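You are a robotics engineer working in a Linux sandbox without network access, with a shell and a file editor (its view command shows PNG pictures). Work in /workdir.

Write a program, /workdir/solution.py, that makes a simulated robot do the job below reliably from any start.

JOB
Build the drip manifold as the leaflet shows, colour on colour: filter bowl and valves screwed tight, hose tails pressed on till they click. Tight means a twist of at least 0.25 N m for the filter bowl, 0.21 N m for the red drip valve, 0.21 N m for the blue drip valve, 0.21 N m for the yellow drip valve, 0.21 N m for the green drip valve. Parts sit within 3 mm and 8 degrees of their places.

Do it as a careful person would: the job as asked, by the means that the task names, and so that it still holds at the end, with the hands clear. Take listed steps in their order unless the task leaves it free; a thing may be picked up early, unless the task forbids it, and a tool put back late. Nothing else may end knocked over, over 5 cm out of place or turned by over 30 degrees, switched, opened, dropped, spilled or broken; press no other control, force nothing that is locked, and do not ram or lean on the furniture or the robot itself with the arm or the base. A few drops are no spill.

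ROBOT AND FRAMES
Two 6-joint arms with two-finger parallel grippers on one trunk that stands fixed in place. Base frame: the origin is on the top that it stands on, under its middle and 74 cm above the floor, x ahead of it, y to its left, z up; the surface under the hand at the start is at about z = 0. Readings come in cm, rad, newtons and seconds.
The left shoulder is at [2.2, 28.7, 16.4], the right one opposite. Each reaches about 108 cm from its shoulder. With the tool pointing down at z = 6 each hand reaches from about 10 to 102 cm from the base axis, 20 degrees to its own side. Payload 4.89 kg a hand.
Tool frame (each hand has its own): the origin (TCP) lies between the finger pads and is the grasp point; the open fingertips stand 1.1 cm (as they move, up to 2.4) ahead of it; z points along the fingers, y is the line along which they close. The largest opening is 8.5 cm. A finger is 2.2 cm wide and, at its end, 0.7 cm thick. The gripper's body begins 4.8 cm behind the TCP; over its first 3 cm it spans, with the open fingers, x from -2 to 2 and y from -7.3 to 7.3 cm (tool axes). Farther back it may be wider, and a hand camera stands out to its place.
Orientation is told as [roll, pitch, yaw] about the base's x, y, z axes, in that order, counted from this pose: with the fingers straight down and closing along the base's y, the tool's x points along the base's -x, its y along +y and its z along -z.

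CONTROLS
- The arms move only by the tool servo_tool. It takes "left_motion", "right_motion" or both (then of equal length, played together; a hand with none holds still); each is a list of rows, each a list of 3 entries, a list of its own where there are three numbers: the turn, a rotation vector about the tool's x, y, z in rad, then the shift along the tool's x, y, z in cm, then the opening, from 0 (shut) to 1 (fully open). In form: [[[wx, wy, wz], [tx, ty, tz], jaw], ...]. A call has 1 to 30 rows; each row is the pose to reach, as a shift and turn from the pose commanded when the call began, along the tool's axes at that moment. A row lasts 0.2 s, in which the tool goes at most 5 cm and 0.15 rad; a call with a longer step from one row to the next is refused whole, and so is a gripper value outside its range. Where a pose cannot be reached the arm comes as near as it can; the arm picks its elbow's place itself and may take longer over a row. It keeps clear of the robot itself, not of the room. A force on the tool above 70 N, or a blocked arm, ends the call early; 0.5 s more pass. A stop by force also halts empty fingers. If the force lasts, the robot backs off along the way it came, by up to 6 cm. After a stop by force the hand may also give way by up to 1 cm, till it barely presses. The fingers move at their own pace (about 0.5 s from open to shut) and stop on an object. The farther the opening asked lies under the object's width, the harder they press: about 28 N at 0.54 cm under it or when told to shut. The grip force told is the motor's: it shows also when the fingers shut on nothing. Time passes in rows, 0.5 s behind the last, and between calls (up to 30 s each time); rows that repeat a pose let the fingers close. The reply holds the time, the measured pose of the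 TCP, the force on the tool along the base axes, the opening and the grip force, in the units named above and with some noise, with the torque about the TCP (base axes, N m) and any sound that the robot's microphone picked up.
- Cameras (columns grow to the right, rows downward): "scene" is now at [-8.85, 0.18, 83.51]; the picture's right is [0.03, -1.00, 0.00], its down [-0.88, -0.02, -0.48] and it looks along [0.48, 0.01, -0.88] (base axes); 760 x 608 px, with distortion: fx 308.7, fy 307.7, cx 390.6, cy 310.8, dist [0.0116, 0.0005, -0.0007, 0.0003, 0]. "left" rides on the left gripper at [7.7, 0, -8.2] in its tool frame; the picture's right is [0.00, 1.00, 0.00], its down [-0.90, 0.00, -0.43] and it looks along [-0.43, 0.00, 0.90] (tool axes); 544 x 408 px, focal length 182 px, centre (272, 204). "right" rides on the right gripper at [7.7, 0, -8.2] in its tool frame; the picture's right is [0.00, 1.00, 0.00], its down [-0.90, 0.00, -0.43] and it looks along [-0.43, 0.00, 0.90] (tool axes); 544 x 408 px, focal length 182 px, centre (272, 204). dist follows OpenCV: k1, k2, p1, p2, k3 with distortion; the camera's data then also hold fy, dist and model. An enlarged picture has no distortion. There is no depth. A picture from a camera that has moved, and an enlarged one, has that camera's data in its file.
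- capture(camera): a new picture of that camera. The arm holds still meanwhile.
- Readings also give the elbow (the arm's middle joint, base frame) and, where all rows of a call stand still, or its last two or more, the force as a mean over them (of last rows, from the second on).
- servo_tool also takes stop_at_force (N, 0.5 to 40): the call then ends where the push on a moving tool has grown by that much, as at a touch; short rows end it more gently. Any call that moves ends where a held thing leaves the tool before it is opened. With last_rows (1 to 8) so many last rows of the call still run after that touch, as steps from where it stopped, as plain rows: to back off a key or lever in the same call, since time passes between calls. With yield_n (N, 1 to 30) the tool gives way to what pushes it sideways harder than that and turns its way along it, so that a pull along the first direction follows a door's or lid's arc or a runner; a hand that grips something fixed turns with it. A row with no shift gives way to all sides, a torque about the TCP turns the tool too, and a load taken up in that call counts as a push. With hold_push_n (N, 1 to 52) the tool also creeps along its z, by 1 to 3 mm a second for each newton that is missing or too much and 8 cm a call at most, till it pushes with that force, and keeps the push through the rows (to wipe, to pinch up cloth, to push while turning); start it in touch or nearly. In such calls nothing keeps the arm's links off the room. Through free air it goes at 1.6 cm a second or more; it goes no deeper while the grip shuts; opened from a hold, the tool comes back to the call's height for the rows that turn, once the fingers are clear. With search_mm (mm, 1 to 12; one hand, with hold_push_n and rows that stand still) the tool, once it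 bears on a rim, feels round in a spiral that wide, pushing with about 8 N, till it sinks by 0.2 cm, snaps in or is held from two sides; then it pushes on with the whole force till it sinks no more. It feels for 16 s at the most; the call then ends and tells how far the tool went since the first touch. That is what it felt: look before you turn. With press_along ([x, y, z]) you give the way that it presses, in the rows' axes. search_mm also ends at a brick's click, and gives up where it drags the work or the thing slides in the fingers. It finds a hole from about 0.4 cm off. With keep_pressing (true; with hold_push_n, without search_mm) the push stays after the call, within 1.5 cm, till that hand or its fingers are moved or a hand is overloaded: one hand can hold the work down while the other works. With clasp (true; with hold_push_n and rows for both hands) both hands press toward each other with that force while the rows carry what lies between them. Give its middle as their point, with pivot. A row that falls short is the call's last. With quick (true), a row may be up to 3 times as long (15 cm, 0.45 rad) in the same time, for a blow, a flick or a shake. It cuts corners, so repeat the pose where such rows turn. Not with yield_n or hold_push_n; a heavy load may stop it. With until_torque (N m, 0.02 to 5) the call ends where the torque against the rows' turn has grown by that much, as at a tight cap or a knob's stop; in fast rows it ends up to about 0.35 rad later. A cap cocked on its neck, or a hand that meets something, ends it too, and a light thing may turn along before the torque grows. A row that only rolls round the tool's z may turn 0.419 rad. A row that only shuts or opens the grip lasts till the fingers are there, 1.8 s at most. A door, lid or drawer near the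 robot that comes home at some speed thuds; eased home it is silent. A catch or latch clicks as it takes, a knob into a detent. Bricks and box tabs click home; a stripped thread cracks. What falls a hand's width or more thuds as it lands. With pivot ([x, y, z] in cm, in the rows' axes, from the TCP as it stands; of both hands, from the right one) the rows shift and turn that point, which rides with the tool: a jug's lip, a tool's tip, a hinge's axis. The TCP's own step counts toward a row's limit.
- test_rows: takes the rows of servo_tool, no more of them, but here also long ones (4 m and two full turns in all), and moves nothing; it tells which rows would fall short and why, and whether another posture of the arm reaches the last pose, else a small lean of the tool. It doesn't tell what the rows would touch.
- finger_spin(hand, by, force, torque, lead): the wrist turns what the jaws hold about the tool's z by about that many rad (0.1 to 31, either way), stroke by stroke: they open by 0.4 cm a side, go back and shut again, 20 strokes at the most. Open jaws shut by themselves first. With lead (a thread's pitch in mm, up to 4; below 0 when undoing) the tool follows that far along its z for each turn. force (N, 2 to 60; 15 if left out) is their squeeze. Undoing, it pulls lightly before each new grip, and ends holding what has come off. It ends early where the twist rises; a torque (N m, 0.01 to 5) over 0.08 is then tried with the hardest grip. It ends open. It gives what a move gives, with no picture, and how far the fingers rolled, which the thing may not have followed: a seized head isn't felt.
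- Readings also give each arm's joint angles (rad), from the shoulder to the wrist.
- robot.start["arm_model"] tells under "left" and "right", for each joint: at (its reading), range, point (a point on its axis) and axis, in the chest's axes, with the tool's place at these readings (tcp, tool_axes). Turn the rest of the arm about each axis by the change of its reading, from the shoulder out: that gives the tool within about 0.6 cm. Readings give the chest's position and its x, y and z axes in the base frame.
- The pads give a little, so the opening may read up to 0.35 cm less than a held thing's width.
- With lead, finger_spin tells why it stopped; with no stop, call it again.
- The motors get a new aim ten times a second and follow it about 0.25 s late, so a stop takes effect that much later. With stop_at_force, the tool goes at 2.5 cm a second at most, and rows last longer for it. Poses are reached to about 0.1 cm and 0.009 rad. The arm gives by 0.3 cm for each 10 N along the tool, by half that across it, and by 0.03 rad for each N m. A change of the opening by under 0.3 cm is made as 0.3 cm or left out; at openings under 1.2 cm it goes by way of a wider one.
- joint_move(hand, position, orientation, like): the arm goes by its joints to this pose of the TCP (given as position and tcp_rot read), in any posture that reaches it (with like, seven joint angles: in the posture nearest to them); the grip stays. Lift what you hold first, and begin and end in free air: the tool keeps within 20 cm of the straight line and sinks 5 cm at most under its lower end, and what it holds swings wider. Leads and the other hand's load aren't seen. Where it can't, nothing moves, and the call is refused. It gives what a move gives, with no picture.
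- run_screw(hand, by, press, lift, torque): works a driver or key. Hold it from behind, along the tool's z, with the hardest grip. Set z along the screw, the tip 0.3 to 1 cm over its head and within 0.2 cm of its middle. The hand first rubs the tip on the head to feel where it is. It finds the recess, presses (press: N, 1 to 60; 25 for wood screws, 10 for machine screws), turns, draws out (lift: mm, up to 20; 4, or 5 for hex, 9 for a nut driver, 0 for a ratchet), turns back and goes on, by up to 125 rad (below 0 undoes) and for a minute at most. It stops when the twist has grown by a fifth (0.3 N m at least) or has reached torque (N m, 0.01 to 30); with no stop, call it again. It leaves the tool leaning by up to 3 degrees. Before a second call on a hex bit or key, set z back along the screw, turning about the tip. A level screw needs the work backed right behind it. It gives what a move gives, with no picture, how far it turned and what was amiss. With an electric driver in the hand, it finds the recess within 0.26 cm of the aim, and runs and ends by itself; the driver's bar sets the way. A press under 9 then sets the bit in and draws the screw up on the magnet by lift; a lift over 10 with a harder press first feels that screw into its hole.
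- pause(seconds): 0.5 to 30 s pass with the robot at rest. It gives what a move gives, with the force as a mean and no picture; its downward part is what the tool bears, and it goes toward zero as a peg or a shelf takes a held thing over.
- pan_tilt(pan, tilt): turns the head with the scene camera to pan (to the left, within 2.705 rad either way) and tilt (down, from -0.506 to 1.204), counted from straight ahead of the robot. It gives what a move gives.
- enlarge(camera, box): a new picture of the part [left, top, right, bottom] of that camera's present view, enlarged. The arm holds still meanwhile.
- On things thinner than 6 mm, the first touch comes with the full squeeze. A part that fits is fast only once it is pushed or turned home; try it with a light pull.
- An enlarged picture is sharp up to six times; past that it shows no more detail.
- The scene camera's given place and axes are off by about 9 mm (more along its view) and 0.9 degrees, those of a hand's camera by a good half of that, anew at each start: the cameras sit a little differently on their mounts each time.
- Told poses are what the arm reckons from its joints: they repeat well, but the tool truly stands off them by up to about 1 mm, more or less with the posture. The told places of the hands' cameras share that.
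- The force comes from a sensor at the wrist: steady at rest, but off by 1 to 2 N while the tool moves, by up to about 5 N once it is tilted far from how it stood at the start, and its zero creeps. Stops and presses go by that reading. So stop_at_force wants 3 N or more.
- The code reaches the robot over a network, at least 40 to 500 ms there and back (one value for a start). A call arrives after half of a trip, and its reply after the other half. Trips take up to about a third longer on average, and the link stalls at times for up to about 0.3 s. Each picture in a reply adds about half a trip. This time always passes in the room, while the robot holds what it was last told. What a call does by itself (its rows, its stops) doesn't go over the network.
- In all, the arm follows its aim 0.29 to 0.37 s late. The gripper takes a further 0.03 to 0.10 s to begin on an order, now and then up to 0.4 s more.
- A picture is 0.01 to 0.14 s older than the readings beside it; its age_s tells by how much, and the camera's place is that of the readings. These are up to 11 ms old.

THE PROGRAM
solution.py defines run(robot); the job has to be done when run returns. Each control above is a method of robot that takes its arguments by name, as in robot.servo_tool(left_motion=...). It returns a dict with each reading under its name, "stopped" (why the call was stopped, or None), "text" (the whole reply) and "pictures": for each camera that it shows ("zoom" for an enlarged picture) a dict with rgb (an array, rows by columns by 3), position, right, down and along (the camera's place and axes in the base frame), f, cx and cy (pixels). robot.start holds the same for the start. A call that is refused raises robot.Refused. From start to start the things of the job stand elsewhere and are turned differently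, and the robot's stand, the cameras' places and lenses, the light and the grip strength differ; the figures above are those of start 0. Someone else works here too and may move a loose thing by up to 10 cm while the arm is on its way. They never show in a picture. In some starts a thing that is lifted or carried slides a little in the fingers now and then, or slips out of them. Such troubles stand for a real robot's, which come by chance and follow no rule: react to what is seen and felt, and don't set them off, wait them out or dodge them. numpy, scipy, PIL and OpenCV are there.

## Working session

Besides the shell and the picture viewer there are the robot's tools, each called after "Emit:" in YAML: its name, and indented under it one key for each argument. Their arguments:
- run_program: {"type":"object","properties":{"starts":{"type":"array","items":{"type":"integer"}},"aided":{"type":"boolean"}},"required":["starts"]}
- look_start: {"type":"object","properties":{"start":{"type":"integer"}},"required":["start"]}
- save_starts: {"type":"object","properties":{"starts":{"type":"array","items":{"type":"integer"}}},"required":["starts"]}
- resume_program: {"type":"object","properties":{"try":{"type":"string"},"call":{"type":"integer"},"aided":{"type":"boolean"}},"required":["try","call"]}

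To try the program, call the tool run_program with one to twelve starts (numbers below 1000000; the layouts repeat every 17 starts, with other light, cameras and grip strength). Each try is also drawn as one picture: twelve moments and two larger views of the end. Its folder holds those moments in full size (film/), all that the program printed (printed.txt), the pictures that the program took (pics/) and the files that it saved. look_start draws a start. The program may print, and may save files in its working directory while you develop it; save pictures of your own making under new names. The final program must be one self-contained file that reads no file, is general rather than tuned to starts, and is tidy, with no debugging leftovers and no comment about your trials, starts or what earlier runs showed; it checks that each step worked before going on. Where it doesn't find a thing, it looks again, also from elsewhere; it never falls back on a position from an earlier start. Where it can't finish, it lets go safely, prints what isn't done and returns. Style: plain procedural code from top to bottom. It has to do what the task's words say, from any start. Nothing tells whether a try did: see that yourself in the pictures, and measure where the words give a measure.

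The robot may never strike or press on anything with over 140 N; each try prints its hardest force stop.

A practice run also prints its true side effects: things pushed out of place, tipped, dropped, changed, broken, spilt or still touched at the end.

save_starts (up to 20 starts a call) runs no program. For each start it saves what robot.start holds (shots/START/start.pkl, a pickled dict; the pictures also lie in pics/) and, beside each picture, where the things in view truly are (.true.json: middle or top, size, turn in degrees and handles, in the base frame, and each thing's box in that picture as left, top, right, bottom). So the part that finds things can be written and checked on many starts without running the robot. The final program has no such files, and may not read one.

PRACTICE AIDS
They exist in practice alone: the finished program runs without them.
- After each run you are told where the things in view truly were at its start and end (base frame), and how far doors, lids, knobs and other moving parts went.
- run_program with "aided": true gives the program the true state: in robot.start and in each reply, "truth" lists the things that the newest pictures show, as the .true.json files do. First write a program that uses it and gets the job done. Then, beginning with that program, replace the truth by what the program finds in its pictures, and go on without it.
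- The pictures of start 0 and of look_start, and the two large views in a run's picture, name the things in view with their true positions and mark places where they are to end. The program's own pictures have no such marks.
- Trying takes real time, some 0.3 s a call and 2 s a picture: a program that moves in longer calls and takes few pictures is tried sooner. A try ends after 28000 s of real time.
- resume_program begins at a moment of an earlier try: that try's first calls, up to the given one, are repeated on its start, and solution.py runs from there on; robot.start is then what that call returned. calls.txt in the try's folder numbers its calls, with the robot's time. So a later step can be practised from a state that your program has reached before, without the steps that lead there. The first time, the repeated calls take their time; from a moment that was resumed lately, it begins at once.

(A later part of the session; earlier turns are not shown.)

Emit:
run_program:
  starts: [136,137,138,140,142,144,146,148,149,150,151,152]
  aided: true

```text
start 136: the program ran to its end; ended at 1597 s after 981 calls; force stops 0; side effects: none; picture: runs/032_start136/film.png
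truly, at the start (base frame, cm): manifold board middle [32.3, 2.0, 4.0], turned -90.0 degrees; filter seal middle [44.8, 23.5, 1.9], turned -90.0 degrees; filter screen middle [42.7, 37.3, 3.7], turned 103.0 degrees; valve washer middle [36.8, 31.0, 1.9], turned -90.0 degrees; valve washer middle [36.8, 23.5, 1.9], turned -90.0 degrees; valve washer middle [29.8, 31.0, 1.9], turned -90.0 degrees; valve washer middle [29.8, 23.5, 1.9], turned -90.0 degrees; filter bowl middle [33.6, 38.4, 4.3], turned -16.0 degrees; red drip valve middle [52.7, -47.5, 1.4], turned 114.0 degrees; red hose tail middle [40.7, -20.1, 3.4], turned 106.0 degrees; blue drip valve middle [45.6, 14.2, 2.9], turned 167.0 degrees; blue hose tail middle [38.8, -46.7, 1.5], turned -9.0 degrees; yellow drip valve middle [35.7, -33.9, 3.8], turned -76.0 degrees; yellow hose tail middle [35.1, -25.7, 3.4], turned 65.0 degrees; green drip valve middle [46.0, -24.0, 3.8], turned 160.0 degrees; green hose tail middle [52.8, -31.7, 1.4], turned -99.0 degrees
truly, at the end (base frame, cm): manifold board middle [32.0, 1.9, 4.0], turned -90.0 degrees; filter seal middle [36.5, 8.5, 6.4], turned -57.0 degrees; filter screen middle [36.5, 8.5, 9.0], turned 178.0 degrees; valve washer middle [28.5, 5.2, 6.4], turned -30.0 degrees; valve washer middle [28.6, -8.0, 6.4], turned -165.0 degrees; valve washer middle [28.6, 11.7, 6.4], turned 46.0 degrees; filter bowl middle [36.5, 8.5, 10.0], turned 50.0 degrees; red drip valve middle [28.6, 11.7, 9.5], turned 15.0 degrees; red hose tail middle [28.5, 11.8, 13.1], turned -180.0 degrees; blue drip valve middle [28.5, 5.3, 9.5], turned -163.0 degrees; blue hose tail middle [28.6, 5.2, 13.1], turned 86.0 degrees; yellow drip valve middle [28.6, -1.3, 9.5], turned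 170.0 degrees; yellow hose tail middle [28.6, -1.4, 13.1], turned -25.0 degrees; green drip valve middle [28.6, -8.1, 9.5], turned -27.0 degrees; green hose tail middle [28.6, -8.0, 13.1], turned -75.0 degrees; brown shorts middle [31.1, -58.2, 3.2], its own corners (two of the hem, then the upper outer ends) [[26.8, -54.3, 0.1], [28.8, -65.0, 0.1], [31.6, -66.1, 2.3], [22.5, -55.0, 0.1]], the middle of its top edge [32.5, -66.2, 5.1], 21% lying open
The manifold is built.
real 1742 cpu 59 pics 175 setbacks 1 mounted 15

start 137: the program ran to its end; ended at 1500 s after 955 calls; force stops 0; side effects: none; picture: runs/032_start137/film.png
truly, at the start (base frame, cm): manifold board middle [32.3, 12.0, 4.0], turned -90.0 degrees; filter seal middle [44.8, 33.5, 1.9], turned -90.0 degrees; filter screen middle [41.7, 52.3, 3.7], turned 167.0 degrees; valve washer middle [36.8, 41.0, 1.9], turned -90.0 degrees; valve washer middle [36.8, 33.5, 1.9], turned -90.0 degrees; valve washer middle [29.8, 41.0, 1.9], turned -90.0 degrees; valve washer middle [29.8, 33.5, 1.9], turned -90.0 degrees; filter bowl middle [50.7, 57.0, 3.8], turned 8.0 degrees; red drip valve middle [52.1, -37.2, 1.5], turned -165.0 degrees; red hose tail middle [32.4, -12.4, 3.4], turned -123.0 degrees; blue drip valve middle [46.3, 3.2, 2.9], turned 171.0 degrees; blue hose tail middle [44.1, -23.8, 3.4], turned 156.0 degrees; yellow drip valve middle [41.6, -36.4, 1.4], turned 16.0 degrees; yellow hose tail middle [40.2, -6.0, 3.4], turned 177.0 degrees; green drip valve middle [57.0, -22.9, 1.4], turned 135.0 degrees; green hose tail middle [32.7, -22.1, 3.4], turned -77.0 degrees
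truly, at the end (base frame, cm): manifold board middle [32.1, 12.7, 4.0], turned -90.0 degrees; filter seal middle [36.6, 19.3, 6.4], turned -78.0 degrees; filter screen middle [36.7, 19.3, 9.0], turned -133.0 degrees; valve washer middle [28.7, 22.5, 6.4], turned -1.0 degrees; filter bowl middle [36.7, 19.3, 10.0], turned 53.0 degrees; red drip valve middle [28.6, 22.7, 9.5], turned -158.0 degrees; red hose tail middle [28.7, 22.6, 13.1], turned -63.0 degrees; blue drip valve middle [28.7, 16.0, 9.5], turned 146.0 degrees; blue hose tail middle [28.7, 16.0, 13.1], turned -129.0 degrees; yellow drip valve middle [28.7, 9.5, 9.5], turned 153.0 degrees; yellow hose tail middle [28.7, 9.4, 13.1], turned 12.0 degrees; green drip valve middle [28.7, 2.7, 9.5], turned -15.0 degrees; green hose tail middle [28.7, 2.8, 13.1], turned 178.0 degrees; brown shorts middle [31.1, -48.2, 3.2], its own corners (two of the hem, then the upper outer ends) [[26.8, -44.3, 0.1], [28.8, -55.0, 0.1], [31.6, -56.1, 2.3], [22.5, -45.0, 0.1]], the middle of its top edge [32.4, -56.2, 5.1], 21% lying open; filter parts board middle [33.3, 42.0, 1.1], turned -90.0 degrees
The manifold is built.
real 1658 cpu 58 pics 166 setbacks 0 mounted 15

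start 138: the program ran to its end; ended at 1236 s after 848 calls; force stops 0; side effects: none; picture: runs/032_start138/film.png
truly, at the start (base frame, cm): manifold board middle [32.3, 2.0, 4.0], turned -90.0 degrees; filter seal middle [44.8, 23.5, 1.9], turned -90.0 degrees; filter screen middle [49.0, 34.0, 3.7], turned 70.0 degrees; valve washer middle [36.8, 31.0, 1.9], turned -90.0 degrees; valve washer middle [36.8, 23.5, 1.9], turned -90.0 degrees; valve washer middle [29.8, 31.0, 1.9], turned -90.0 degrees; valve washer middle [29.8, 23.5, 1.9], turned -90.0 degrees; filter bowl middle [40.6, 47.1, 4.0], turned 179.0 degrees; red drip valve middle [44.2, -29.9, 3.8], turned 11.0 degrees; red hose tail middle [27.9, -24.9, 3.4], turned 21.0 degrees; blue drip valve middle [47.6, 3.2, 2.9], turned -105.0 degrees; blue hose tail middle [30.5, -40.2, 3.4], turned -62.0 degrees; yellow drip valve middle [48.0, -37.4, 3.8], turned 40.0 degrees; yellow hose tail middle [42.9, -24.6, 3.4], turned 151.0 degrees; green drip valve middle [39.3, -41.3, 3.8], turned -30.0 degrees; green hose tail middle [41.8, -34.9, 3.4], turned -87.0 degrees
truly, at the end (base frame, cm): manifold board middle [32.2, 3.3, 4.0], turned -92.0 degrees; filter seal middle [37.0, 9.8, 6.4], turned -58.0 degrees; filter screen middle [37.0, 9.8, 9.0], turned 159.0 degrees; valve washer middle [28.4, -6.4, 6.4], turned 177.0 degrees; filter bowl middle [37.1, 9.8, 10.0], turned -147.0 degrees; red drip valve middle [29.2, 13.4, 9.5], turned -166.0 degrees; red hose tail middle [27.9, -24.9, 3.4], turned 21.0 degrees; blue drip valve middle [28.9, 6.7, 9.5], turned -55.0 degrees; blue hose tail middle [29.0, 6.8, 13.1], turned 55.0 degrees; yellow drip valve middle [28.7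, 0.1, 9.5], turned -32.0 degrees; yellow hose tail middle [28.7, 0.2, 13.1], turned 59.0 degrees; green drip valve middle [28.4, -6.3, 9.5], turned -177.0 degrees; green hose tail middle [28.5, -6.4, 13.1], turned -165.0 degrees; brown shorts middle [31.1, -58.2, 3.2], its own corners (two of the hem, then the upper outer ends) [[26.8, -54.3, 0.1], [28.8, -65.0, 0.1], [31.6, -66.1, 2.3], [22.5, -55.0, 0.1]], the middle of its top edge [32.4, -66.2, 5.1], 21% lying open; filter parts board middle [33.3, 32.0, 1.1], turned -90.0 degrees; valve parts board middle [33.1, -29.6, 0.9], turned -90.0 degrees
Not done: red tail.
real 1466 cpu 42 pics 150 setbacks 7 mounted 14

start 140: the program ran to its end; ended at 1515 s after 895 calls; force stops 0; side effects: none; picture: runs/032_start140/film.png
truly, at the start (base frame, cm): manifold board middle [32.3, 3.2, 4.0], turned -90.0 degrees; filter seal middle [44.8, 23.5, 1.9], turned -90.0 degrees; filter screen middle [41.6, 36.1, 3.7], turned 14.0 degrees; valve washer middle [36.8, 31.0, 1.9], turned -90.0 degrees; valve washer middle [36.8, 23.5, 1.9], turned -90.0 degrees; valve washer middle [29.8, 31.0, 1.9], turned -90.0 degrees; valve washer middle [29.8, 23.5, 1.9], turned -90.0 degrees; filter bowl middle [49.6, 46.8, 3.9], turned -15.0 degrees; red drip valve middle [38.3, -39.1, 3.8], turned 103.0 degrees; red hose tail middle [28.7, -26.5, 3.4], turned 116.0 degrees; blue drip valve middle [46.5, -2.2, 2.9], turned -163.0 degrees; blue hose tail middle [37.4, -33.0, 3.4], turned -75.0 degrees; yellow drip valve middle [56.6, -39.0, 1.4], turned 58.0 degrees; yellow hose tail middle [38.6, -20.7, 3.4], turned -172.0 degrees; green drip valve middle [44.7, -24.6, 3.8], turned -90.0 degrees;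 green hose tail middle [55.8, -23.8, 1.3], turned -41.0 degrees
truly, at the end (base frame, cm): manifold board middle [32.2, 3.9, 4.0], turned -89.0 degrees; filter seal middle [36.6, 10.6, 6.4], turned -79.0 degrees; filter screen middle [36.6, 10.6, 9.0], turned 89.0 degrees; valve washer middle [28.9, 0.6, 6.4], turned 180.0 degrees; valve washer middle [29.0, -6.1, 6.4], turned -135.0 degrees; filter bowl middle [36.7, 10.6, 10.0], turned 37.0 degrees; red drip valve middle [28.6, 13.8, 9.5], turned -176.0 degrees; red hose tail middle [28.7, -26.5, 3.4], turned 116.0 degrees; blue drip valve middle [28.8, 7.2, 9.5], turned 142.0 degrees; blue hose tail middle [28.7, 7.1, 13.1], turned 16.0 degrees; yellow drip valve middle [28.9, 0.5, 9.5], turned 5.0 degrees; yellow hose tail middle [28.9, 0.5, 13.1], turned 83.0 degrees; green drip valve middle [29.0, -6.0, 9.5], turned 170.0 degrees; green hose tail middle [29.0, -6.1, 13.1], turned 179.0 degrees; brown shorts middle [31.1, -58.2, 3.2], its own corners (two of the hem, then the upper outer ends) [[26.8, -54.3, 0.1], [28.8, -65.0, 0.1], [31.6, -66.1, 2.3], [22.5, -55.0, 0.1]], the middle of its top edge [32.4, -66.2, 5.1], 21% lying open; filter parts board middle [33.3, 32.0, 1.1], turned -90.0 degrees
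Not done: red tail.
real 1755 cpu 50 pics 156 setbacks 7 mounted 14

start 142: the program ran to its end; ended at 1503 s after 1031 calls; force stops 0; side effects: none; picture: runs/032_start142/film.png
truly, at the start (base frame, cm): manifold board middle [32.5, 12.7, 4.0], turned -91.0 degrees; filter seal middle [44.0, 34.0, 1.9], turned -89.0 degrees; filter screen middle [51.3, 42.6, 2.8], turned -19.0 degrees; valve washer middle [35.9, 41.3, 1.9], turned -89.0 degrees; valve washer middle [36.0, 33.8, 1.9], turned -89.0 degrees; valve washer middle [28.9, 41.2, 1.9], turned -89.0 degrees; valve washer middle [29.0, 33.7, 1.9], turned -89.0 degrees; filter bowl middle [32.3, 54.9, 4.3], turned 140.0 degrees; red drip valve middle [46.5, -11.0, 3.8], turned 16.0 degrees; red hose tail middle [41.4, -15.6, 3.4], turned 12.0 degrees; blue drip valve middle [45.9, 0.9, 2.9], turned -49.0 degrees; blue hose tail middle [34.5, -35.8, 1.5], turned -10.0 degrees; yellow drip valve middle [55.9, -19.5, 1.4], turned 62.0 degrees; yellow hose tail middle [29.0, -16.1, 3.4], turned -33.0 degrees; green drip valve middle [59.0, -11.3, 1.4], turned 42.0 degrees; green hose tail middle [41.9, -23.9, 3.4], turned 109.0 degrees
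truly, at the end (base frame, cm): manifold board middle [32.1, 12.1, 4.0], turned -91.0 degrees; filter seal middle [36.6, 18.7, 6.4], turned -91.0 degrees; filter screen middle [36.7, 18.7, 9.0], turned 55.0 degrees; valve washer middle [28.8, 22.0, 6.4], turned -1.0 degrees; valve washer middle [28.6, 2.3, 6.4], turned 163.0 degrees; valve washer middle [28.7, 15.5, 6.4], turned 73.0 degrees; valve washer middle [28.6, 8.9, 6.4], turned 164.0 degrees; filter bowl middle [36.7, 18.7, 10.0], turned 175.0 degrees; red drip valve middle [28.8, 22.0, 9.5], turned 36.0 degrees; red hose tail middle [28.8, 22.1, 13.1], turned 87.0 degrees; blue drip valve middle [28.7, 15.4, 9.5], turned -9.0 degrees; blue hose tail middle [28.7, 15.5, 13.1], turned -75.0 degrees; yellow drip valve middle [28.7, 8.9, 9.5], turned 163.0 degrees; yellow hose tail middle [28.7, 8.9, 13.1], turned -153.0 degrees; green drip valve middle [28.6, 2.2, 9.5], turned -6.0 degrees; green hose tail middle [28.6, 2.3, 13.1], turned 3.0 degrees
The manifold is built.
real 1814 cpu 70 pics 177 setbacks 1 mounted 15

start 144: the program ran to its end; ended at 1562 s after 1096 calls; force stops 0; side effects: none; picture: runs/032_start144/film.png
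truly, at the start (base frame, cm): manifold board middle [32.3, 12.0, 4.0], turned -90.0 degrees; filter seal middle [44.8, 33.5, 1.9], turned -90.0 degrees; filter screen middle [49.1, 40.4, 3.7], turned 151.0 degrees; valve washer middle [36.8, 41.0, 1.9], turned -90.0 degrees; valve washer middle [36.8, 33.5, 1.9], turned -90.0 degrees; valve washer middle [29.8, 41.0, 1.9], turned -90.0 degrees; valve washer middle [29.8, 33.5, 1.9], turned -90.0 degrees; red drip valve middle [41.9, -22.6, 3.8], turned -173.0 degrees; red hose tail middle [28.6, -12.9, 3.4], turned -59.0 degrees; blue drip valve middle [47.9, -6.8, 3.8], turned 39.0 degrees; blue hose tail middle [55.1, -22.9, 1.5], turned 84.0 degrees; yellow drip valve middle [50.5, -37.7, 1.4], turned -36.0 degrees; yellow hose tail middle [39.1, -5.5, 3.4], turned 34.0 degrees; green drip valve middle [42.2, -17.2, 3.8], turned -122.0 degrees; green hose tail middle [35.8, -37.0, 1.4], turned 18.0 degrees; jar sealer switch middle [89.5, 26.0, 15.8], turned to -0.0 degrees (shut 0.0, open 50.0)
truly, at the end (base frame, cm): manifold board middle [31.9, 11.9, 4.0], turned -88.0 degrees; filter seal middle [36.1, 18.7, 6.4], turned -87.0 degrees; filter screen middle [36.2, 18.6, 9.0], turned -132.0 degrees; valve washer middle [28.1, 21.6, 6.4], turned 16.0 degrees; filter bowl middle [36.3, 18.7, 10.0], turned -169.0 degrees; red drip valve middle [28.1, 21.7, 9.5], turned -150.0 degrees; red hose tail middle [28.1, 21.6, 13.1], turned 4.0 degrees; blue drip valve middle [28.5, 15.1, 9.5], turned 121.0 degrees; blue hose tail middle [28.4, 15.0, 13.1], turned -144.0 degrees; yellow drip valve middle [28.7, 8.5, 9.5], turned -171.0 degrees; yellow hose tail middle [28.7, 8.4, 13.1], turned -144.0 degrees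; green drip valve middle [29.0, 1.9, 9.5], turned -175.0 degrees; green hose tail middle [29.0, 1.8, 13.1], turned 174.0 degrees; brown shorts middle [31.1, -48.2, 3.2], its own corners (two of the hem, then the upper outer ends) [[26.8, -44.3, 0.1], [28.8, -55.0, 0.1], [31.6, -56.1, 2.3], [22.5, -45.0, 0.1]], the middle of its top edge [32.4, -56.2, 5.1], 21% lying open; filter parts board middle [33.3, 42.0, 1.1], turned -90.0 degrees
truly, parts that move: jar sealer switch turns from 0 (shut) to 50 (open) degrees: -0 at the start, -0 to -0 on the way, -0 at the end
The manifold is built.
real 1779 cpu 67 pics 192 setbacks 2 mounted 15

start 146: the program ran to its end; ended at 1317 s after 869 calls; force stops 0; side effects: none; picture: runs/032_start146/film.png
truly, at the start (base frame, cm): manifold board middle [32.3, 12.0, 4.0], turned -90.0 degrees; filter seal middle [44.8, 33.5, 1.9], turned -90.0 degrees; filter screen middle [37.9, 50.9, 3.7], turned -78.0 degrees; valve washer middle [36.8, 41.0, 1.9], turned -90.0 degrees; valve washer middle [36.8, 33.5, 1.9], turned -90.0 degrees; valve washer middle [29.8, 41.0, 1.9], turned -90.0 degrees; valve washer middle [29.8, 33.5, 1.9], turned -90.0 degrees; filter bowl middle [44.8, 56.9, 4.0], turned 109.0 degrees; red drip valve middle [47.8, -21.3, 3.8], turned -7.0 degrees; red hose tail middle [38.6, -10.4, 3.4], turned -8.0 degrees; blue drip valve middle [48.2, -5.4, 3.8], turned -107.0 degrees; blue hose tail middle [30.5, -27.7, 3.4], turned -171.0 degrees; yellow drip valve middle [55.5, -31.3, 1.7], turned 85.0 degrees; yellow hose tail middle [30.5, -8.4, 3.4], turned -21.0 degrees; green drip valve middle [44.7, -14.6, 3.8], turned -90.0 degrees; green hose tail middle [38.0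, -21.8, 3.4], turned -66.0 degrees
truly, at the end (base frame, cm): manifold board middle [31.4, 12.7, 4.0], turned -92.0 degrees; filter seal middle [36.2, 19.1, 6.4], turned -91.0 degrees; filter screen middle [36.2, 19.1, 9.0], turned -34.0 degrees; valve washer middle [28.1, 16.1, 6.4], turned -52.0 degrees; valve washer middle [27.7, 2.9, 6.4], turned 161.0 degrees; valve washer middle [28.4, 22.7, 6.4], turned 11.0 degrees; filter bowl middle [36.2, 19.1, 10.0], turned 126.0 degrees; red drip valve middle [28.4, 22.6, 9.5], turned 27.0 degrees; red hose tail middle [28.3, 22.7, 13.1], turned 50.0 degrees; blue drip valve middle [28.1, 16.1, 9.5], turned -44.0 degrees; blue hose tail middle [28.1, 16.1, 13.1], turned -81.0 degrees; yellow drip valve middle [27.9, 9.4, 9.5], turned -11.0 degrees; yellow hose tail middle [27.9, 9.5, 13.1], turned -142.0 degrees; green drip valve middle [27.7, 3.0, 9.5], turned -178.0 degrees; green hose tail middle [27.7, 2.9, 13.1], turned -173.0 degrees; brown shorts middle [31.1, -48.2, 3.2], its own corners (two of the hem, then the upper outer ends) [[26.8, -44.3, 0.1], [28.8, -55.0, 0.1], [31.6, -56.1, 2.3], [22.5, -45.0, 0.1]], the middle of its top edge [32.4, -56.2, 5.1], 21% lying open
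The manifold is built.
real 1559 cpu 47 pics 154 setbacks 0 mounted 15

start 148: the program ran to its end; ended at 1979 s after 981 calls; force stops 0; side effects: none; picture: runs/032_start148/film.png
truly, at the start (base frame, cm): manifold board middle [32.4, 3.0, 4.0], turned -89.0 degrees; filter seal middle [44.8, 23.5, 1.9], turned -90.0 degrees; filter screen middle [51.3, 43.0, 2.8], turned 41.0 degrees; valve washer middle [36.8, 31.0, 1.9], turned -90.0 degrees; valve washer middle [36.8, 23.5, 1.9], turned -90.0 degrees; valve washer middle [29.8, 31.0, 1.9], turned -90.0 degrees; valve washer middle [29.8, 23.5, 1.9], turned -90.0 degrees; filter bowl middle [51.7, 35.4, 3.9], turned -72.0 degrees; red drip valve middle [32.9, -29.2, 3.8], turned 145.0 degrees; red hose tail middle [30.2, -17.8, 3.4], turned 108.0 degrees; blue drip valve middle [43.6, -8.5, 1.4], turned 157.0 degrees; blue hose tail middle [32.4, -41.5, 3.4], turned -45.0 degrees; yellow drip valve middle [44.7, -47.5, 1.4], turned 24.0 degrees; yellow hose tail middle [41.1, -19.6, 3.4], turned 170.0 degrees; green drip valve middle [37.8, -39.4, 3.8], turned -17.0 degrees; green hose tail middle [39.5, -28.3, 3.4], turned -149.0 degrees
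truly, at the end (base frame, cm): manifold board middle [32.2, 2.7, 4.0], turned -87.0 degrees; filter seal middle [36.4, 9.5, 6.4], turned -77.0 degrees; filter screen middle [36.4, 9.5, 9.0], turned 72.0 degrees; valve washer middle [28.7, 5.8, 6.4], turned -28.0 degrees; valve washer middle [29.2, -7.4, 6.4], turned -133.0 degrees; valve washer middle [28.9, -0.9, 6.4], turned -178.0 degrees; valve washer middle [28.4, 12.4, 6.4], turned 77.0 degrees; filter bowl middle [36.5, 9.5, 10.0], turned 57.0 degrees; red drip valve middle [28.3, 12.5, 9.5], turned -148.0 degrees; red hose tail middle [28.3, 12.4, 13.1], turned -176.0 degrees; blue drip valve middle [28.6, 5.7, 9.5], turned -31.0 degrees; blue hose tail middle [28.6, 5.8, 13.1], turned 78.0 degrees; yellow drip valve middle [29.0, -0.7, 9.5], turned 156.0 degrees; yellow hose tail middle [28.9, -0.8, 13.1], turned 68.0 degrees; green drip valve middle [29.3, -7.3, 9.5], turned 170.0 degrees; green hose tail middle [29.3, -7.4, 13.1], turned 124.0 degrees
The manifold is built.
real 1977 cpu 75 pics 176 setbacks 0 mounted 15

start 149: the program ran to its end; ended at 1468 s after 966 calls; force stops 0; side effects: none; picture: runs/032_start149/film.png
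truly, at the start (base frame, cm): manifold board middle [32.3, 2.0, 4.0], turned -90.0 degrees; filter seal middle [43.9, 23.6, 1.9], turned -91.0 degrees; filter screen middle [32.3, 39.0, 3.7], turned 175.0 degrees; valve washer middle [36.1, 31.3, 1.9], turned -91.0 degrees; valve washer middle [35.9, 23.8, 1.9], turned -91.0 degrees; valve washer middle [29.1, 31.5, 1.9], turned -91.0 degrees; valve washer middle [28.9, 24.0, 1.9], turned -91.0 degrees; filter bowl middle [50.9, 38.6, 4.0], turned 68.0 degrees; red drip valve middle [38.8, -31.5, 3.8], turned 84.0 degrees; red hose tail middle [40.5, -16.8, 3.4], turned 100.0 degrees; blue drip valve middle [46.5, -9.3, 1.4], turned -130.0 degrees; blue hose tail middle [37.9, -46.5, 1.4], turned 4.0 degrees; yellow drip valve middle [55.9, -41.2, 1.4], turned 114.0 degrees; yellow hose tail middle [29.9, -15.2, 3.4], turned -4.0 degrees; green drip valve middle [55.3, -30.9, 1.5], turned -123.0 degrees; green hose tail middle [32.1, -31.2, 3.4], turned -169.0 degrees
truly, at the end (base frame, cm): manifold board middle [31.6, 2.0, 4.0], turned -90.0 degrees; filter seal middle [36.3, 8.6, 6.4], turned -52.0 degrees; filter screen middle [36.2, 8.6, 9.0], turned -110.0 degrees; valve washer middle [28.2, -7.8, 6.4], turned 177.0 degrees; valve washer middle [28.1, -1.3, 6.4], turned -167.0 degrees; valve washer middle [28.2, 11.9, 6.4], turned 44.0 degrees; filter bowl middle [36.2, 8.6, 10.0], turned 129.0 degrees; red drip valve middle [28.2, 12.0, 9.5], turned -167.0 degrees; red hose tail middle [28.2, 11.9, 13.1], turned -156.0 degrees; blue drip valve middle [28.2, 5.4, 9.5], turned 152.0 degrees; blue hose tail middle [28.2, 5.3, 13.1], turned 60.0 degrees; yellow drip valve middle [28.1, -1.3, 9.5],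 turned -22.0 degrees; yellow hose tail middle [28.2, -1.3, 13.1], turned -155.0 degrees; green drip valve middle [28.2, -8.0, 9.5], turned 2.0 degrees; green hose tail middle [28.2, -7.9, 13.1], turned 100.0 degrees; brown shorts middle [31.1, -58.2, 3.2], its own corners (two of the hem, then the upper outer ends) [[26.8, -54.3, 0.1], [28.8, -65.0, 0.1], [31.6, -66.1, 2.3], [22.5, -55.0, 0.1]], the middle of its top edge [32.4, -66.2, 5.1], 21% lying open
The manifold is built.
real 1687 cpu 59 pics 170 setbacks 0 mounted 15

start 150: the program ran to its end; ended at 1378 s after 847 calls; force stops 0; side effects: none; picture: runs/032_start150/film.png
truly, at the start (base frame, cm): manifold board middle [32.3, 12.0, 4.0], turned -90.0 degrees; filter seal middle [44.8, 33.5, 1.9], turned -90.0 degrees; filter screen middle [49.3, 39.7, 3.7], turned 15.0 degrees; valve washer middle [36.8, 41.0, 1.9], turned -90.0 degrees; valve washer middle [36.8, 33.5, 1.9], turned -90.0 degrees; valve washer middle [29.8, 41.0, 1.9], turned -90.0 degrees; valve washer middle [29.8, 33.5, 1.9], turned -90.0 degrees; filter bowl middle [33.3, 51.6, 4.3], turned -4.0 degrees; red drip valve middle [45.6, -17.8, 3.8], turned -153.0 degrees; red hose tail middle [31.7, -15.5, 3.4], turned 44.0 degrees; blue drip valve middle [48.4, -8.9, 3.8], turned -176.0 degrees; blue hose tail middle [38.4, -20.8, 3.4], turned -14.0 degrees; yellow drip valve middle [41.7, -30.6, 3.8], turned -35.0 degrees; yellow hose tail middle [39.4, -8.2, 3.4], turned -26.0 degrees; green drip valve middle [30.6, -26.9, 3.8], turned -52.0 degrees; green hose tail middle [48.5, -28.1, 3.4], turned 49.0 degrees
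truly, at the end (base frame, cm): manifold board middle [32.0, 13.1, 4.0], turned -86.0 degrees; filter seal middle [36.1, 20.0, 6.4], turned -89.0 degrees; filter screen middle [36.2, 20.0, 9.0], turned 93.0 degrees; valve washer middle [28.8, 9.5, 6.4], turned 152.0 degrees; valve washer middle [29.2, 3.0, 6.4], turned 137.0 degrees; valve washer middle [28.1, 22.7, 6.4], turned 2.0 degrees; filter bowl middle [36.2, 20.0, 10.0], turned 35.0 degrees; red drip valve middle [28.0, 22.7, 9.5], turned 6.0 degrees; red hose tail middle [28.0, 22.8, 13.1], turned 107.0 degrees; blue drip valve middle [28.4, 16.2, 9.5], turned 177.0 degrees; blue hose tail middle [28.4, 16.2, 13.1], turned 64.0 degrees; yellow drip valve middle [28.8, 9.7, 9.5], turned -177.0 degrees; yellow hose tail middle [28.8, 9.6, 13.1], turned -142.0 degrees; green drip valve middle [29.2, 3.1, 9.5], turned -162.0 degrees; green hose tail middle [29.2, 3.0, 13.1], turned -38.0 degrees; brown shorts middle [31.1, -48.2, 3.2], its own corners (two of the hem, then the upper outer ends) [[26.8, -44.3, 0.1], [28.8, -55.0, 0.1], [31.6, -56.1, 2.3], [22.5, -45.0, 0.1]], the middle of its top edge [32.4, -56.2, 5.1], 21% lying open
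The manifold is built.
real 1579 cpu 44 pics 150 setbacks 0 mounted 15

start 151: the program ran to its end; ended at 1673 s after 906 calls; force stops 0; side effects: none; picture: runs/032_start151/film.png
truly, at the start (base frame, cm): manifold board middle [32.3, 12.0, 4.0], turned -90.0 degrees; filter seal middle [44.8, 33.5, 1.9], turned -90.0 degrees; filter screen middle [54.0, 54.8, 1.4], turned -89.0 degrees; valve washer middle [36.8, 41.0, 1.9], turned -90.0 degrees; valve washer middle [36.8, 33.5, 1.9], turned -90.0 degrees; valve washer middle [29.8, 41.0, 1.9], turned -90.0 degrees; valve washer middle [29.8, 33.5, 1.9], turned -90.0 degrees; filter bowl middle [39.4, 48.0, 4.3], turned -91.0 degrees; red drip valve middle [47.0, -22.6, 3.8], turned 16.0 degrees; red hose tail middle [41.8, -11.2, 3.4], turned -19.0 degrees; blue drip valve middle [44.8, 17.6, 2.9], turned -38.0 degrees; blue hose tail middle [54.3, -32.5, 1.5], turned -120.0 degrees; yellow drip valve middle [42.3, -28.9, 3.8], turned -12.0 degrees; yellow hose tail middle [37.5, -5.6, 3.4], turned -3.0 degrees; green drip valve middle [47.3, -12.8, 3.8], turned 78.0 degrees; green hose tail middle [30.6, -31.8, 3.4], turned -136.0 degrees
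truly, at the end (base frame, cm): manifold board middle [32.1, 12.0, 4.0], turned -89.0 degrees; filter seal middle [36.5, 18.8, 6.4], turned -78.0 degrees; filter screen middle [36.5, 18.7, 9.0], turned -25.0 degrees; valve washer middle [28.9, 2.0, 6.4], turned 165.0 degrees; valve washer middle [28.7, 15.3, 6.4], turned -45.0 degrees; valve washer middle [28.5, 21.8, 6.4], turned 0.0 degrees; filter bowl middle [36.6, 18.7, 10.0], turned -40.0 degrees; red drip valve middle [28.5, 21.8, 9.5], turned 37.0 degrees; red hose tail middle [28.5, 21.8, 13.1], turned 46.0 degrees; blue drip valve middle [28.6, 15.2, 9.5], turned -32.0 degrees; blue hose tail middle [28.6, 15.2, 13.1], turned 153.0 degrees; yellow drip valve middle [28.8, 8.7, 9.5], turned -177.0 degrees; yellow hose tail middle [28.8, 8.6, 13.1], turned -166.0 degrees; green drip valve middle [28.9, 2.0, 9.5], turned -22.0 degrees; green hose tail middle [28.9, 2.0, 13.1], turned 136.0 degrees; brown shorts middle [31.1, -48.2, 3.2], its own corners (two of the hem, then the upper outer ends) [[26.8, -44.3, 0.1], [28.8, -55.0, 0.1], [31.6, -56.1, 2.3], [22.5, -45.0, 0.1]], the middle of its top edge [32.5, -56.2, 5.1], 21% lying open
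The manifold is built.
real 1848 cpu 51 pics 162 setbacks 0 mounted 15

start 152: the program ran to its end; ended at 1479 s after 862 calls; force stops 0; side effects: none; picture: runs/032_start152/film.png
truly, at the start (base frame, cm): manifold board middle [32.3, 12.0, 4.0], turned -90.0 degrees; filter seal middle [45.1, 33.6, 1.9], turned -90.0 degrees; filter screen middle [49.6, 52.1, 3.7], turned 135.0 degrees; valve washer middle [37.0, 41.1, 1.9], turned -90.0 degrees; valve washer middle [37.1, 33.6, 1.9], turned -90.0 degrees; valve washer middle [30.0, 41.0, 1.9], turned -90.0 degrees; valve washer middle [30.1, 33.5, 1.9], turned -90.0 degrees; filter bowl middle [38.0, 53.7, 4.3], turned 87.0 degrees; red drip valve middle [54.8, -25.2, 1.4], turned 57.0 degrees; red hose tail middle [34.4, -12.7, 3.4], turned -136.0 degrees; blue drip valve middle [47.9, -8.7, 3.8], turned -38.0 degrees; blue hose tail middle [36.0, -24.5, 3.4], turned 138.0 degrees; yellow drip valve middle [41.3, -29.6, 3.8], turned 85.0 degrees; yellow hose tail middle [38.4, -6.4, 3.4], turned 115.0 degrees; green drip valve middle [44.7, -14.6, 3.8], turned -90.0 degrees; green hose tail middle [30.4, -28.4, 3.4], turned -168.0 degrees
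truly, at the end (base frame, cm): manifold board middle [32.2, 11.8, 4.0], turned -91.0 degrees; filter seal middle [36.9, 18.3, 6.4], turned -93.0 degrees; filter screen middle [36.9, 18.3, 9.0], turned -170.0 degrees; valve washer middle [28.7, 8.6, 6.4], turned 162.0 degrees; valve washer middle [28.5, 2.0, 6.4], turned 163.0 degrees; valve washer middle [29.1, 21.7, 6.4], turned 12.0 degrees; filter bowl middle [37.0, 18.3, 10.0], turned 120.0 degrees; red drip valve middle [29.1, 21.7, 9.5], turned 23.0 degrees; red hose tail middle [29.1, 21.8, 13.1], turned -77.0 degrees; blue drip valve middle [28.8, 15.1, 9.5], turned -32.0 degrees; blue hose tail middle [28.9, 15.2, 13.1], turned -148.0 degrees; yellow drip valve middle [28.7, 8.5, 9.5], turned -17.0 degrees; yellow hose tail middle [28.7, 8.6, 13.1], turned -52.0 degrees; green drip valve middle [28.6, 2.1, 9.5], turned 156.0 degrees; green hose tail middle [28.5, 2.0, 13.1], turned 103.0 degrees; brown shorts middle [31.1, -48.2, 3.2], its own corners (two of the hem, then the upper outer ends) [[26.8, -44.3, 0.1], [28.8, -55.0, 0.1], [31.6, -56.1, 2.3], [22.5, -45.0, 0.1]], the middle of its top edge [32.4, -56.2, 5.1], 21% lying open
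The manifold is built.
real 1723 cpu 49 pics 154 setbacks 0 mounted 15
```

```bash
cd /workdir; for s in 138 140; do echo == $s; cat runs/032_start$s/printed.txt | tail -30; tail -40 runs/032_start$s/log.txt | cut -c1-220; done
```

```text
== 138
Not done: red tail.
real 1466 cpu 42 pics 150 setbacks 7 mounted 14
[815 1197.0]   . travel<view_from<inspect l [29.93, -32.86, 14.47] [0.002, 0.002, 0.002] F [0.0, 0.7, -1.3] Tz 0.02 g 8.52 0.1 j6 1.091 left hand out of reach, approached as far as the arm can: row 2 (row 2: the arm woul
[815 1197.0] PRINT Setback: a pose was out of reach
[816 1198.6]   . back_off l [29.92, -32.86, 14.47] [0.002, 0.002, 0.002] F [0.2, 0.7, -1.1] Tz 0.02 g 8.52 0.2 j6 1.091
[817 1199.5]   . set_gap<let_go<back_off l [29.92, -32.86, 14.47] [0.002, 0.002, 0.002] F [-0.1, 0.5, -1.5] Tz 0.01 g 8.52 0.1 j6 1.091
[818 1200.3]   . move<let_go<back_off l [29.93, -32.86, 14.47] [0.002, 0.002, 0.002] F [-0.3, 0.8, -1.1] Tz 0.02 g 8.52 0.1 j6 1.091
[819 1201.6]   . travel<view_from<inspect l [29.93, -32.86, 14.47] [0.002, 0.002, 0.002] F [-0.3, 0.5, -1.0] Tz 0.01 g 8.52 0.0 j6 1.091
[820 1202.7]   . view_from<inspect<locate l [29.93, -32.86, 14.47] [0.002, 0.002, 0.002] F [0.0, 0.6, -1.1] Tz 0.02 g 8.52 0.0 j6 1.091
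[821 1202.7]   .pic 146 view_from<inspect<locate
[822 1203.9]   . travel<view_from<inspect l [29.92, -32.86, 14.47] [0.002, 0.002, 0.002] F [0.0, 0.5, -1.2] Tz 0.01 g 8.52 0.0 j6 1.091 left hand out of reach, approached as far as the arm can: row 2 (row 2: the arm woul
[822 1203.9] PRINT Setback: a pose was out of reach
[823 1205.5]   . back_off l [29.93, -32.86, 14.47] [0.002, 0.002, 0.002] F [-0.1, 0.3, -1.3] Tz 0.01 g 8.52 0.1 j6 1.091
[824 1206.4]   . set_gap<let_go<back_off l [29.93, -32.86, 14.47] [0.002, 0.002, 0.002] F [0.0, 0.4, -1.6] Tz 0.01 g 8.52 0.1 j6 1.091
[825 1207.2]   . move<let_go<back_off l [29.92, -32.86, 14.47] [0.002, 0.002, 0.002] F [0.2, 0.5, -1.2] Tz 0.02 g 8.52 0.1 j6 1.091
[826 1208.5]   . travel<view_from<inspect l [29.92, -32.86, 14.47] [0.002, 0.002, 0.002] F [0.2, 0.3, -1.6] Tz 0.02 g 8.52 0.0 j6 1.091
[827 1209.6]   . view_from<inspect<locate l [29.92, -32.86, 14.47] [0.002, 0.002, 0.002] F [-0.1, 0.6, -1.4] Tz 0.02 g 8.52 0.0 j6 1.091
[828 1209.6]   .pic 147 view_from<inspect<locate
[829 1210.8]   . travel<view_from<inspect l [29.92, -32.86, 14.47] [0.002, 0.002, 0.002] F [0.1, 0.7, -1.4] Tz 0.01 g 8.52 0.1 j6 1.091 left hand out of reach, approached as far as the arm can: row 2 (row 2: the arm woul
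[829 1210.8] PRINT Setback: a pose was out of reach
[830 1212.4]   . back_off l [29.92, -32.86, 14.47] [0.002, 0.002, 0.002] F [0.2, 0.5, -1.4] Tz 0.01 g 8.52 0.0 j6 1.091
[831 1213.3]   . set_gap<let_go<back_off l [29.92, -32.86, 14.47] [0.002, 0.002, 0.002] F [0.0, 0.7, -1.3] Tz 0.02 g 8.52 0.2 j6 1.091
[832 1214.2]   . move<let_go<back_off l [29.92, -32.86, 14.47] [0.002, 0.002, 0.002] F [0.1, 0.7, -1.2] Tz 0.01 g 8.52 0.1 j6 1.091
[833 1215.5]   . travel<view_from<inspect l [29.93, -32.86, 14.47] [0.002, 0.002, 0.002] F [0.1, 0.5, -1.5] Tz 0.02 g 8.52 0.0 j6 1.091
[834 1216.5]   . view_from<inspect<locate l [29.92, -32.86, 14.47] [0.002, 0.002, 0.002] F [0.1, 0.3, -1.3] Tz 0.02 g 8.52 0.0 j6 1.091
[835 1216.5]   .pic 148 view_from<inspect<locate
[836 1217.9]   . travel<view_from<inspect l [29.93, -32.86, 14.47] [0.002, 0.002, 0.002] F [0.1, 0.5, -1.5] Tz 0.02 g 8.52 0.0 j6 1.091 left hand out of reach, approached as far as the arm can: row 2 (row 2: the arm woul
[836 1217.9] PRINT Setback: a pose was out of reach
[837 1219.5]   . back_off l [29.92, -32.86, 14.47] [0.002, 0.002, 0.002] F [0.3, 0.5, -1.2] Tz 0.01 g 8.52 0.0 j6 1.091
[838 1220.3]   . set_gap<let_go<back_off l [29.92, -32.86, 14.47] [0.002, 0.002, 0.002] F [0.3, 0.1, -1.5] Tz 0.0 g 8.52 0.1 j6 1.091
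[839 1221.2]   . move<let_go<back_off l [29.93, -32.86, 14.47] [0.002, 0.002, 0.002] F [-0.1, 0.3, -1.3] Tz 0.02 g 8.52 0.0 j6 1.091
[840 1222.5]   . travel<view_from<inspect l [29.93, -32.86, 14.47] [0.002, 0.002, 0.002] F [0.1, 0.4, -1.0] Tz 0.01 g 8.52 0.1 j6 1.091
[841 1223.6]   . view_from<inspect<locate l [29.93, -32.86, 14.47] [0.002, 0.002, 0.002] F [-0.1, 0.4, -1.6] Tz 0.01 g 8.52 0.0 j6 1.091
[842 1223.6]   .pic 149 view_from<inspect<locate
[843 1224.8]   . travel<view_from<inspect l [29.93, -32.86, 14.47] [0.002, 0.002, 0.002] F [0.1, 0.6, -1.2] Tz 0.03 g 8.52 0.1 j6 1.091 left hand out of reach, approached as far as the arm can: row 2 (row 2: the arm woul
[843 1224.8] PRINT Setback: a pose was out of reach
[844 1226.4]   . back_off<withdraw l [29.93, -32.86, 14.47] [0.002, 0.002, 0.002] F [0.4, 0.6, -1.6] Tz 0.01 g 8.52 0.0 j6 1.091
[845 1227.3]   . set_gap<let_go<back_off l [29.93, -32.86, 14.47] [0.002, 0.002, 0.002] F [-0.1, 0.4, -1.3] Tz 0.02 g 8.52 0.0 j6 1.091
[846 1228.1]   . move<let_go<back_off l [29.93, -32.86, 14.47] [0.002, 0.002, 0.002] F [0.0, 0.6, -1.3] Tz 0.01 g 8.52 0.2 j6 1.091
[847 1229.8]   . move<park<withdraw l [29.91, -32.84, 32.01] [0.0, 0.0, 0.002] F [0.0, 0.2, -2.0] Tz 0.0 g 8.52 0.0 j6 1.093
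[848 1235.7]   . move<park<withdraw l [38.12, 52.02, 32.17] [0.0, 0.0, 0.002] F [-0.5, 0.3, -1.6] Tz -0.01 g 8.52 0.1 j6 -0.709
[848 1235.7] PRINT Not done: red tail.
== 140
Not done: red tail.
real 1755 cpu 50 pics 156 setbacks 7 mounted 14
[864 1470.1]   . view_from<inspect<locate l [37.68, -25.42, 14.46] [-0.007, -0.002, 0.007] F [-1.1, 0.5, -0.2] Tz -0.03 g 8.52 0.1 j6 0.956
[865 1470.1]   .pic 155 view_from<inspect<locate
[866 1472.2]   . travel<view_from<inspect l [29.5, -25.38, 14.41] [0.002, 0.0, -0.002] F [-0.2, 0.1, -0.2] Tz 0.01 g 8.52 0.1 j6 1.045 left hand out of reach, approached as far as the arm can: row 4 (row 4: the arm would
[866 1472.2] PRINT Setback: a pose was out of reach
[867 1473.9]   . back_off l [29.53, -25.38, 14.41] [0.002, 0.002, -0.002] F [-0.3, 0.2, 0.0] Tz 0.01 g 8.52 0.1 j6 1.044
[868 1475.0]   . set_gap<let_go<back_off l [29.53, -25.38, 14.41] [0.002, 0.002, -0.002] F [-0.3, 0.1, -0.1] Tz 0.01 g 8.52 0.0 j6 1.044
[869 1476.1]   . move<let_go<back_off l [29.53, -25.38, 14.41] [0.002, 0.002, -0.002] F [-0.3, 0.1, 0.0] Tz 0.01 g 8.52 0.0 j6 1.044
[870 1477.5]   . travel<view_from<inspect l [29.53, -25.38, 14.41] [0.002, 0.002, -0.002] F [-0.5, 0.1, 0.1] Tz 0.01 g 8.52 0.0 j6 1.044 left hand out of reach, approached as far as the arm can: row 2 (row 2: the arm wou
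[870 1477.5] PRINT Setback: a pose was out of reach
[871 1479.2]   . back_off l [29.53, -25.38, 14.41] [0.002, 0.002, -0.002] F [-0.3, 0.2, 0.0] Tz 0.01 g 8.52 0.1 j6 1.044
[872 1480.3]   . set_gap<let_go<back_off l [29.53, -25.38, 14.41] [0.002, 0.002, -0.002] F [-0.2, 0.3, 0.0] Tz 0.01 g 8.52 0.1 j6 1.044
[873 1481.4]   . move<let_go<back_off l [29.53, -25.38, 14.41] [0.002, 0.002, -0.002] F [-0.6, 0.2, 0.3] Tz 0.01 g 8.52 0.1 j6 1.044
[874 1482.8]   . travel<view_from<inspect l [29.53, -25.38, 14.41] [0.002, 0.002, -0.002] F [0.0, 0.0, 0.4] Tz 0.01 g 8.52 0.0 j6 1.044 left hand out of reach, approached as far as the arm can: row 2 (row 2: the arm woul
[874 1482.8] PRINT Setback: a pose was out of reach
[875 1484.5]   . back_off l [29.53, -25.38, 14.41] [0.002, 0.002, -0.002] F [-0.4, 0.4, -0.2] Tz 0.01 g 8.52 0.0 j6 1.044
[876 1485.6]   . set_gap<let_go<back_off l [29.53, -25.38, 14.41] [0.002, 0.002, -0.002] F [-0.4, 0.1, -0.1] Tz 0.01 g 8.52 0.1 j6 1.044
[877 1486.8]   . move<let_go<back_off l [29.53, -25.38, 14.41] [0.002, 0.002, -0.002] F [-0.3, 0.0, 0.0] Tz 0.01 g 8.52 0.1 j6 1.044
[878 1488.1]   . travel<view_from<inspect l [29.53, -25.38, 14.41] [0.002, 0.002, -0.002] F [0.0, 0.3, 0.2] Tz 0.01 g 8.52 0.0 j6 1.044 left hand out of reach, approached as far as the arm can: row 2 (row 2: the arm woul
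[878 1488.1] PRINT Setback: a pose was out of reach
[879 1489.8]   . back_off l [29.53, -25.38, 14.41] [0.002, 0.002, -0.002] F [-0.2, 0.1, 0.1] Tz 0.01 g 8.52 0.2 j6 1.044
[880 1491.0]   . set_gap<let_go<back_off l [29.53, -25.38, 14.41] [0.002, 0.002, -0.002] F [-0.7, -0.1, 0.3] Tz 0.01 g 8.52 0.1 j6 1.044
[881 1492.0]   . move<let_go<back_off l [29.53, -25.38, 14.41] [0.002, 0.002, -0.002] F [-0.3, 0.3, 0.1] Tz 0.01 g 8.52 0.1 j6 1.044
[882 1493.4]   . travel<view_from<inspect l [29.53, -25.38, 14.41] [0.002, 0.002, -0.002] F [-0.2, 0.1, 0.2] Tz 0.01 g 8.52 0.1 j6 1.044 left hand out of reach, approached as far as the arm can: row 2 (row 2: the arm wou
[882 1493.4] PRINT Setback: a pose was out of reach
[883 1495.1]   . back_off l [29.53, -25.38, 14.41] [0.002, 0.002, -0.002] F [-0.4, 0.0, 0.0] Tz 0.0 g 8.52 0.0 j6 1.044
[884 1496.2]   . set_gap<let_go<back_off l [29.53, -25.38, 14.41] [0.002, 0.002, -0.002] F [-0.1, 0.3, 0.1] Tz 0.01 g 8.52 0.0 j6 1.044
[885 1497.3]   . move<let_go<back_off l [29.53, -25.38, 14.41] [0.002, 0.002, -0.002] F [-0.2, 0.0, 0.0] Tz 0.01 g 8.52 0.0 j6 1.044
[886 1498.7]   . travel<view_from<inspect l [29.53, -25.38, 14.41] [0.002, 0.002, -0.002] F [-0.5, -0.3, 0.0] Tz 0.0 g 8.52 0.1 j6 1.044 left hand out of reach, approached as far as the arm can: row 2 (row 2: the arm wou
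[886 1498.7] PRINT Setback: a pose was out of reach
[887 1500.4]   . back_off l [29.53, -25.38, 14.41] [0.002, 0.002, -0.002] F [-0.5, -0.1, 0.1] Tz 0.01 g 8.52 0.1 j6 1.044
[888 1501.5]   . set_gap<let_go<back_off l [29.53, -25.38, 14.41] [0.002, 0.002, -0.002] F [-0.1, 0.2, -0.1] Tz 0.0 g 8.52 0.0 j6 1.044
[889 1502.6]   . move<let_go<back_off l [29.53, -25.38, 14.41] [0.002, 0.002, -0.002] F [-0.3, 0.2, -0.4] Tz 0.0 g 8.52 0.1 j6 1.044
[890 1504.0]   . travel<view_from<inspect l [29.53, -25.38, 14.41] [0.002, 0.002, -0.002] F [-0.1, 0.2, -0.2] Tz 0.01 g 8.52 0.1 j6 1.044 left hand out of reach, approached as far as the arm can: row 2 (row 2: the arm wo
[890 1504.0] PRINT Setback: a pose was out of reach
[891 1505.7]   . back_off<withdraw l [29.53, -25.38, 14.41] [0.002, 0.002, -0.002] F [-0.3, 0.4, -0.4] Tz 0.01 g 8.52 0.0 j6 1.044
[892 1506.8]   . set_gap<let_go<back_off l [29.53, -25.38, 14.41] [0.002, 0.002, -0.002] F [0.0, 0.3, 0.0] Tz 0.01 g 8.52 0.1 j6 1.044
[893 1507.9]   . move<let_go<back_off l [29.53, -25.38, 14.41] [0.002, 0.002, -0.002] F [-0.2, -0.1, 0.2] Tz 0.01 g 8.52 0.0 j6 1.044
[894 1509.8]   . move<park<withdraw l [29.52, -25.34, 32.11] [0.0, 0.0, -0.002] F [-0.7, 0.4, -0.1] Tz -0.04 g 8.52 0.0 j6 1.044
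[895 1514.7]   . move<park<withdraw l [37.82, 51.97, 31.91] [-0.002, 0.0, -0.002] F [-0.8, 0.0, 0.3] Tz -0.02 g 8.52 0.1 j6 -0.719
[895 1514.7] PRINT Not done: red tail.
```

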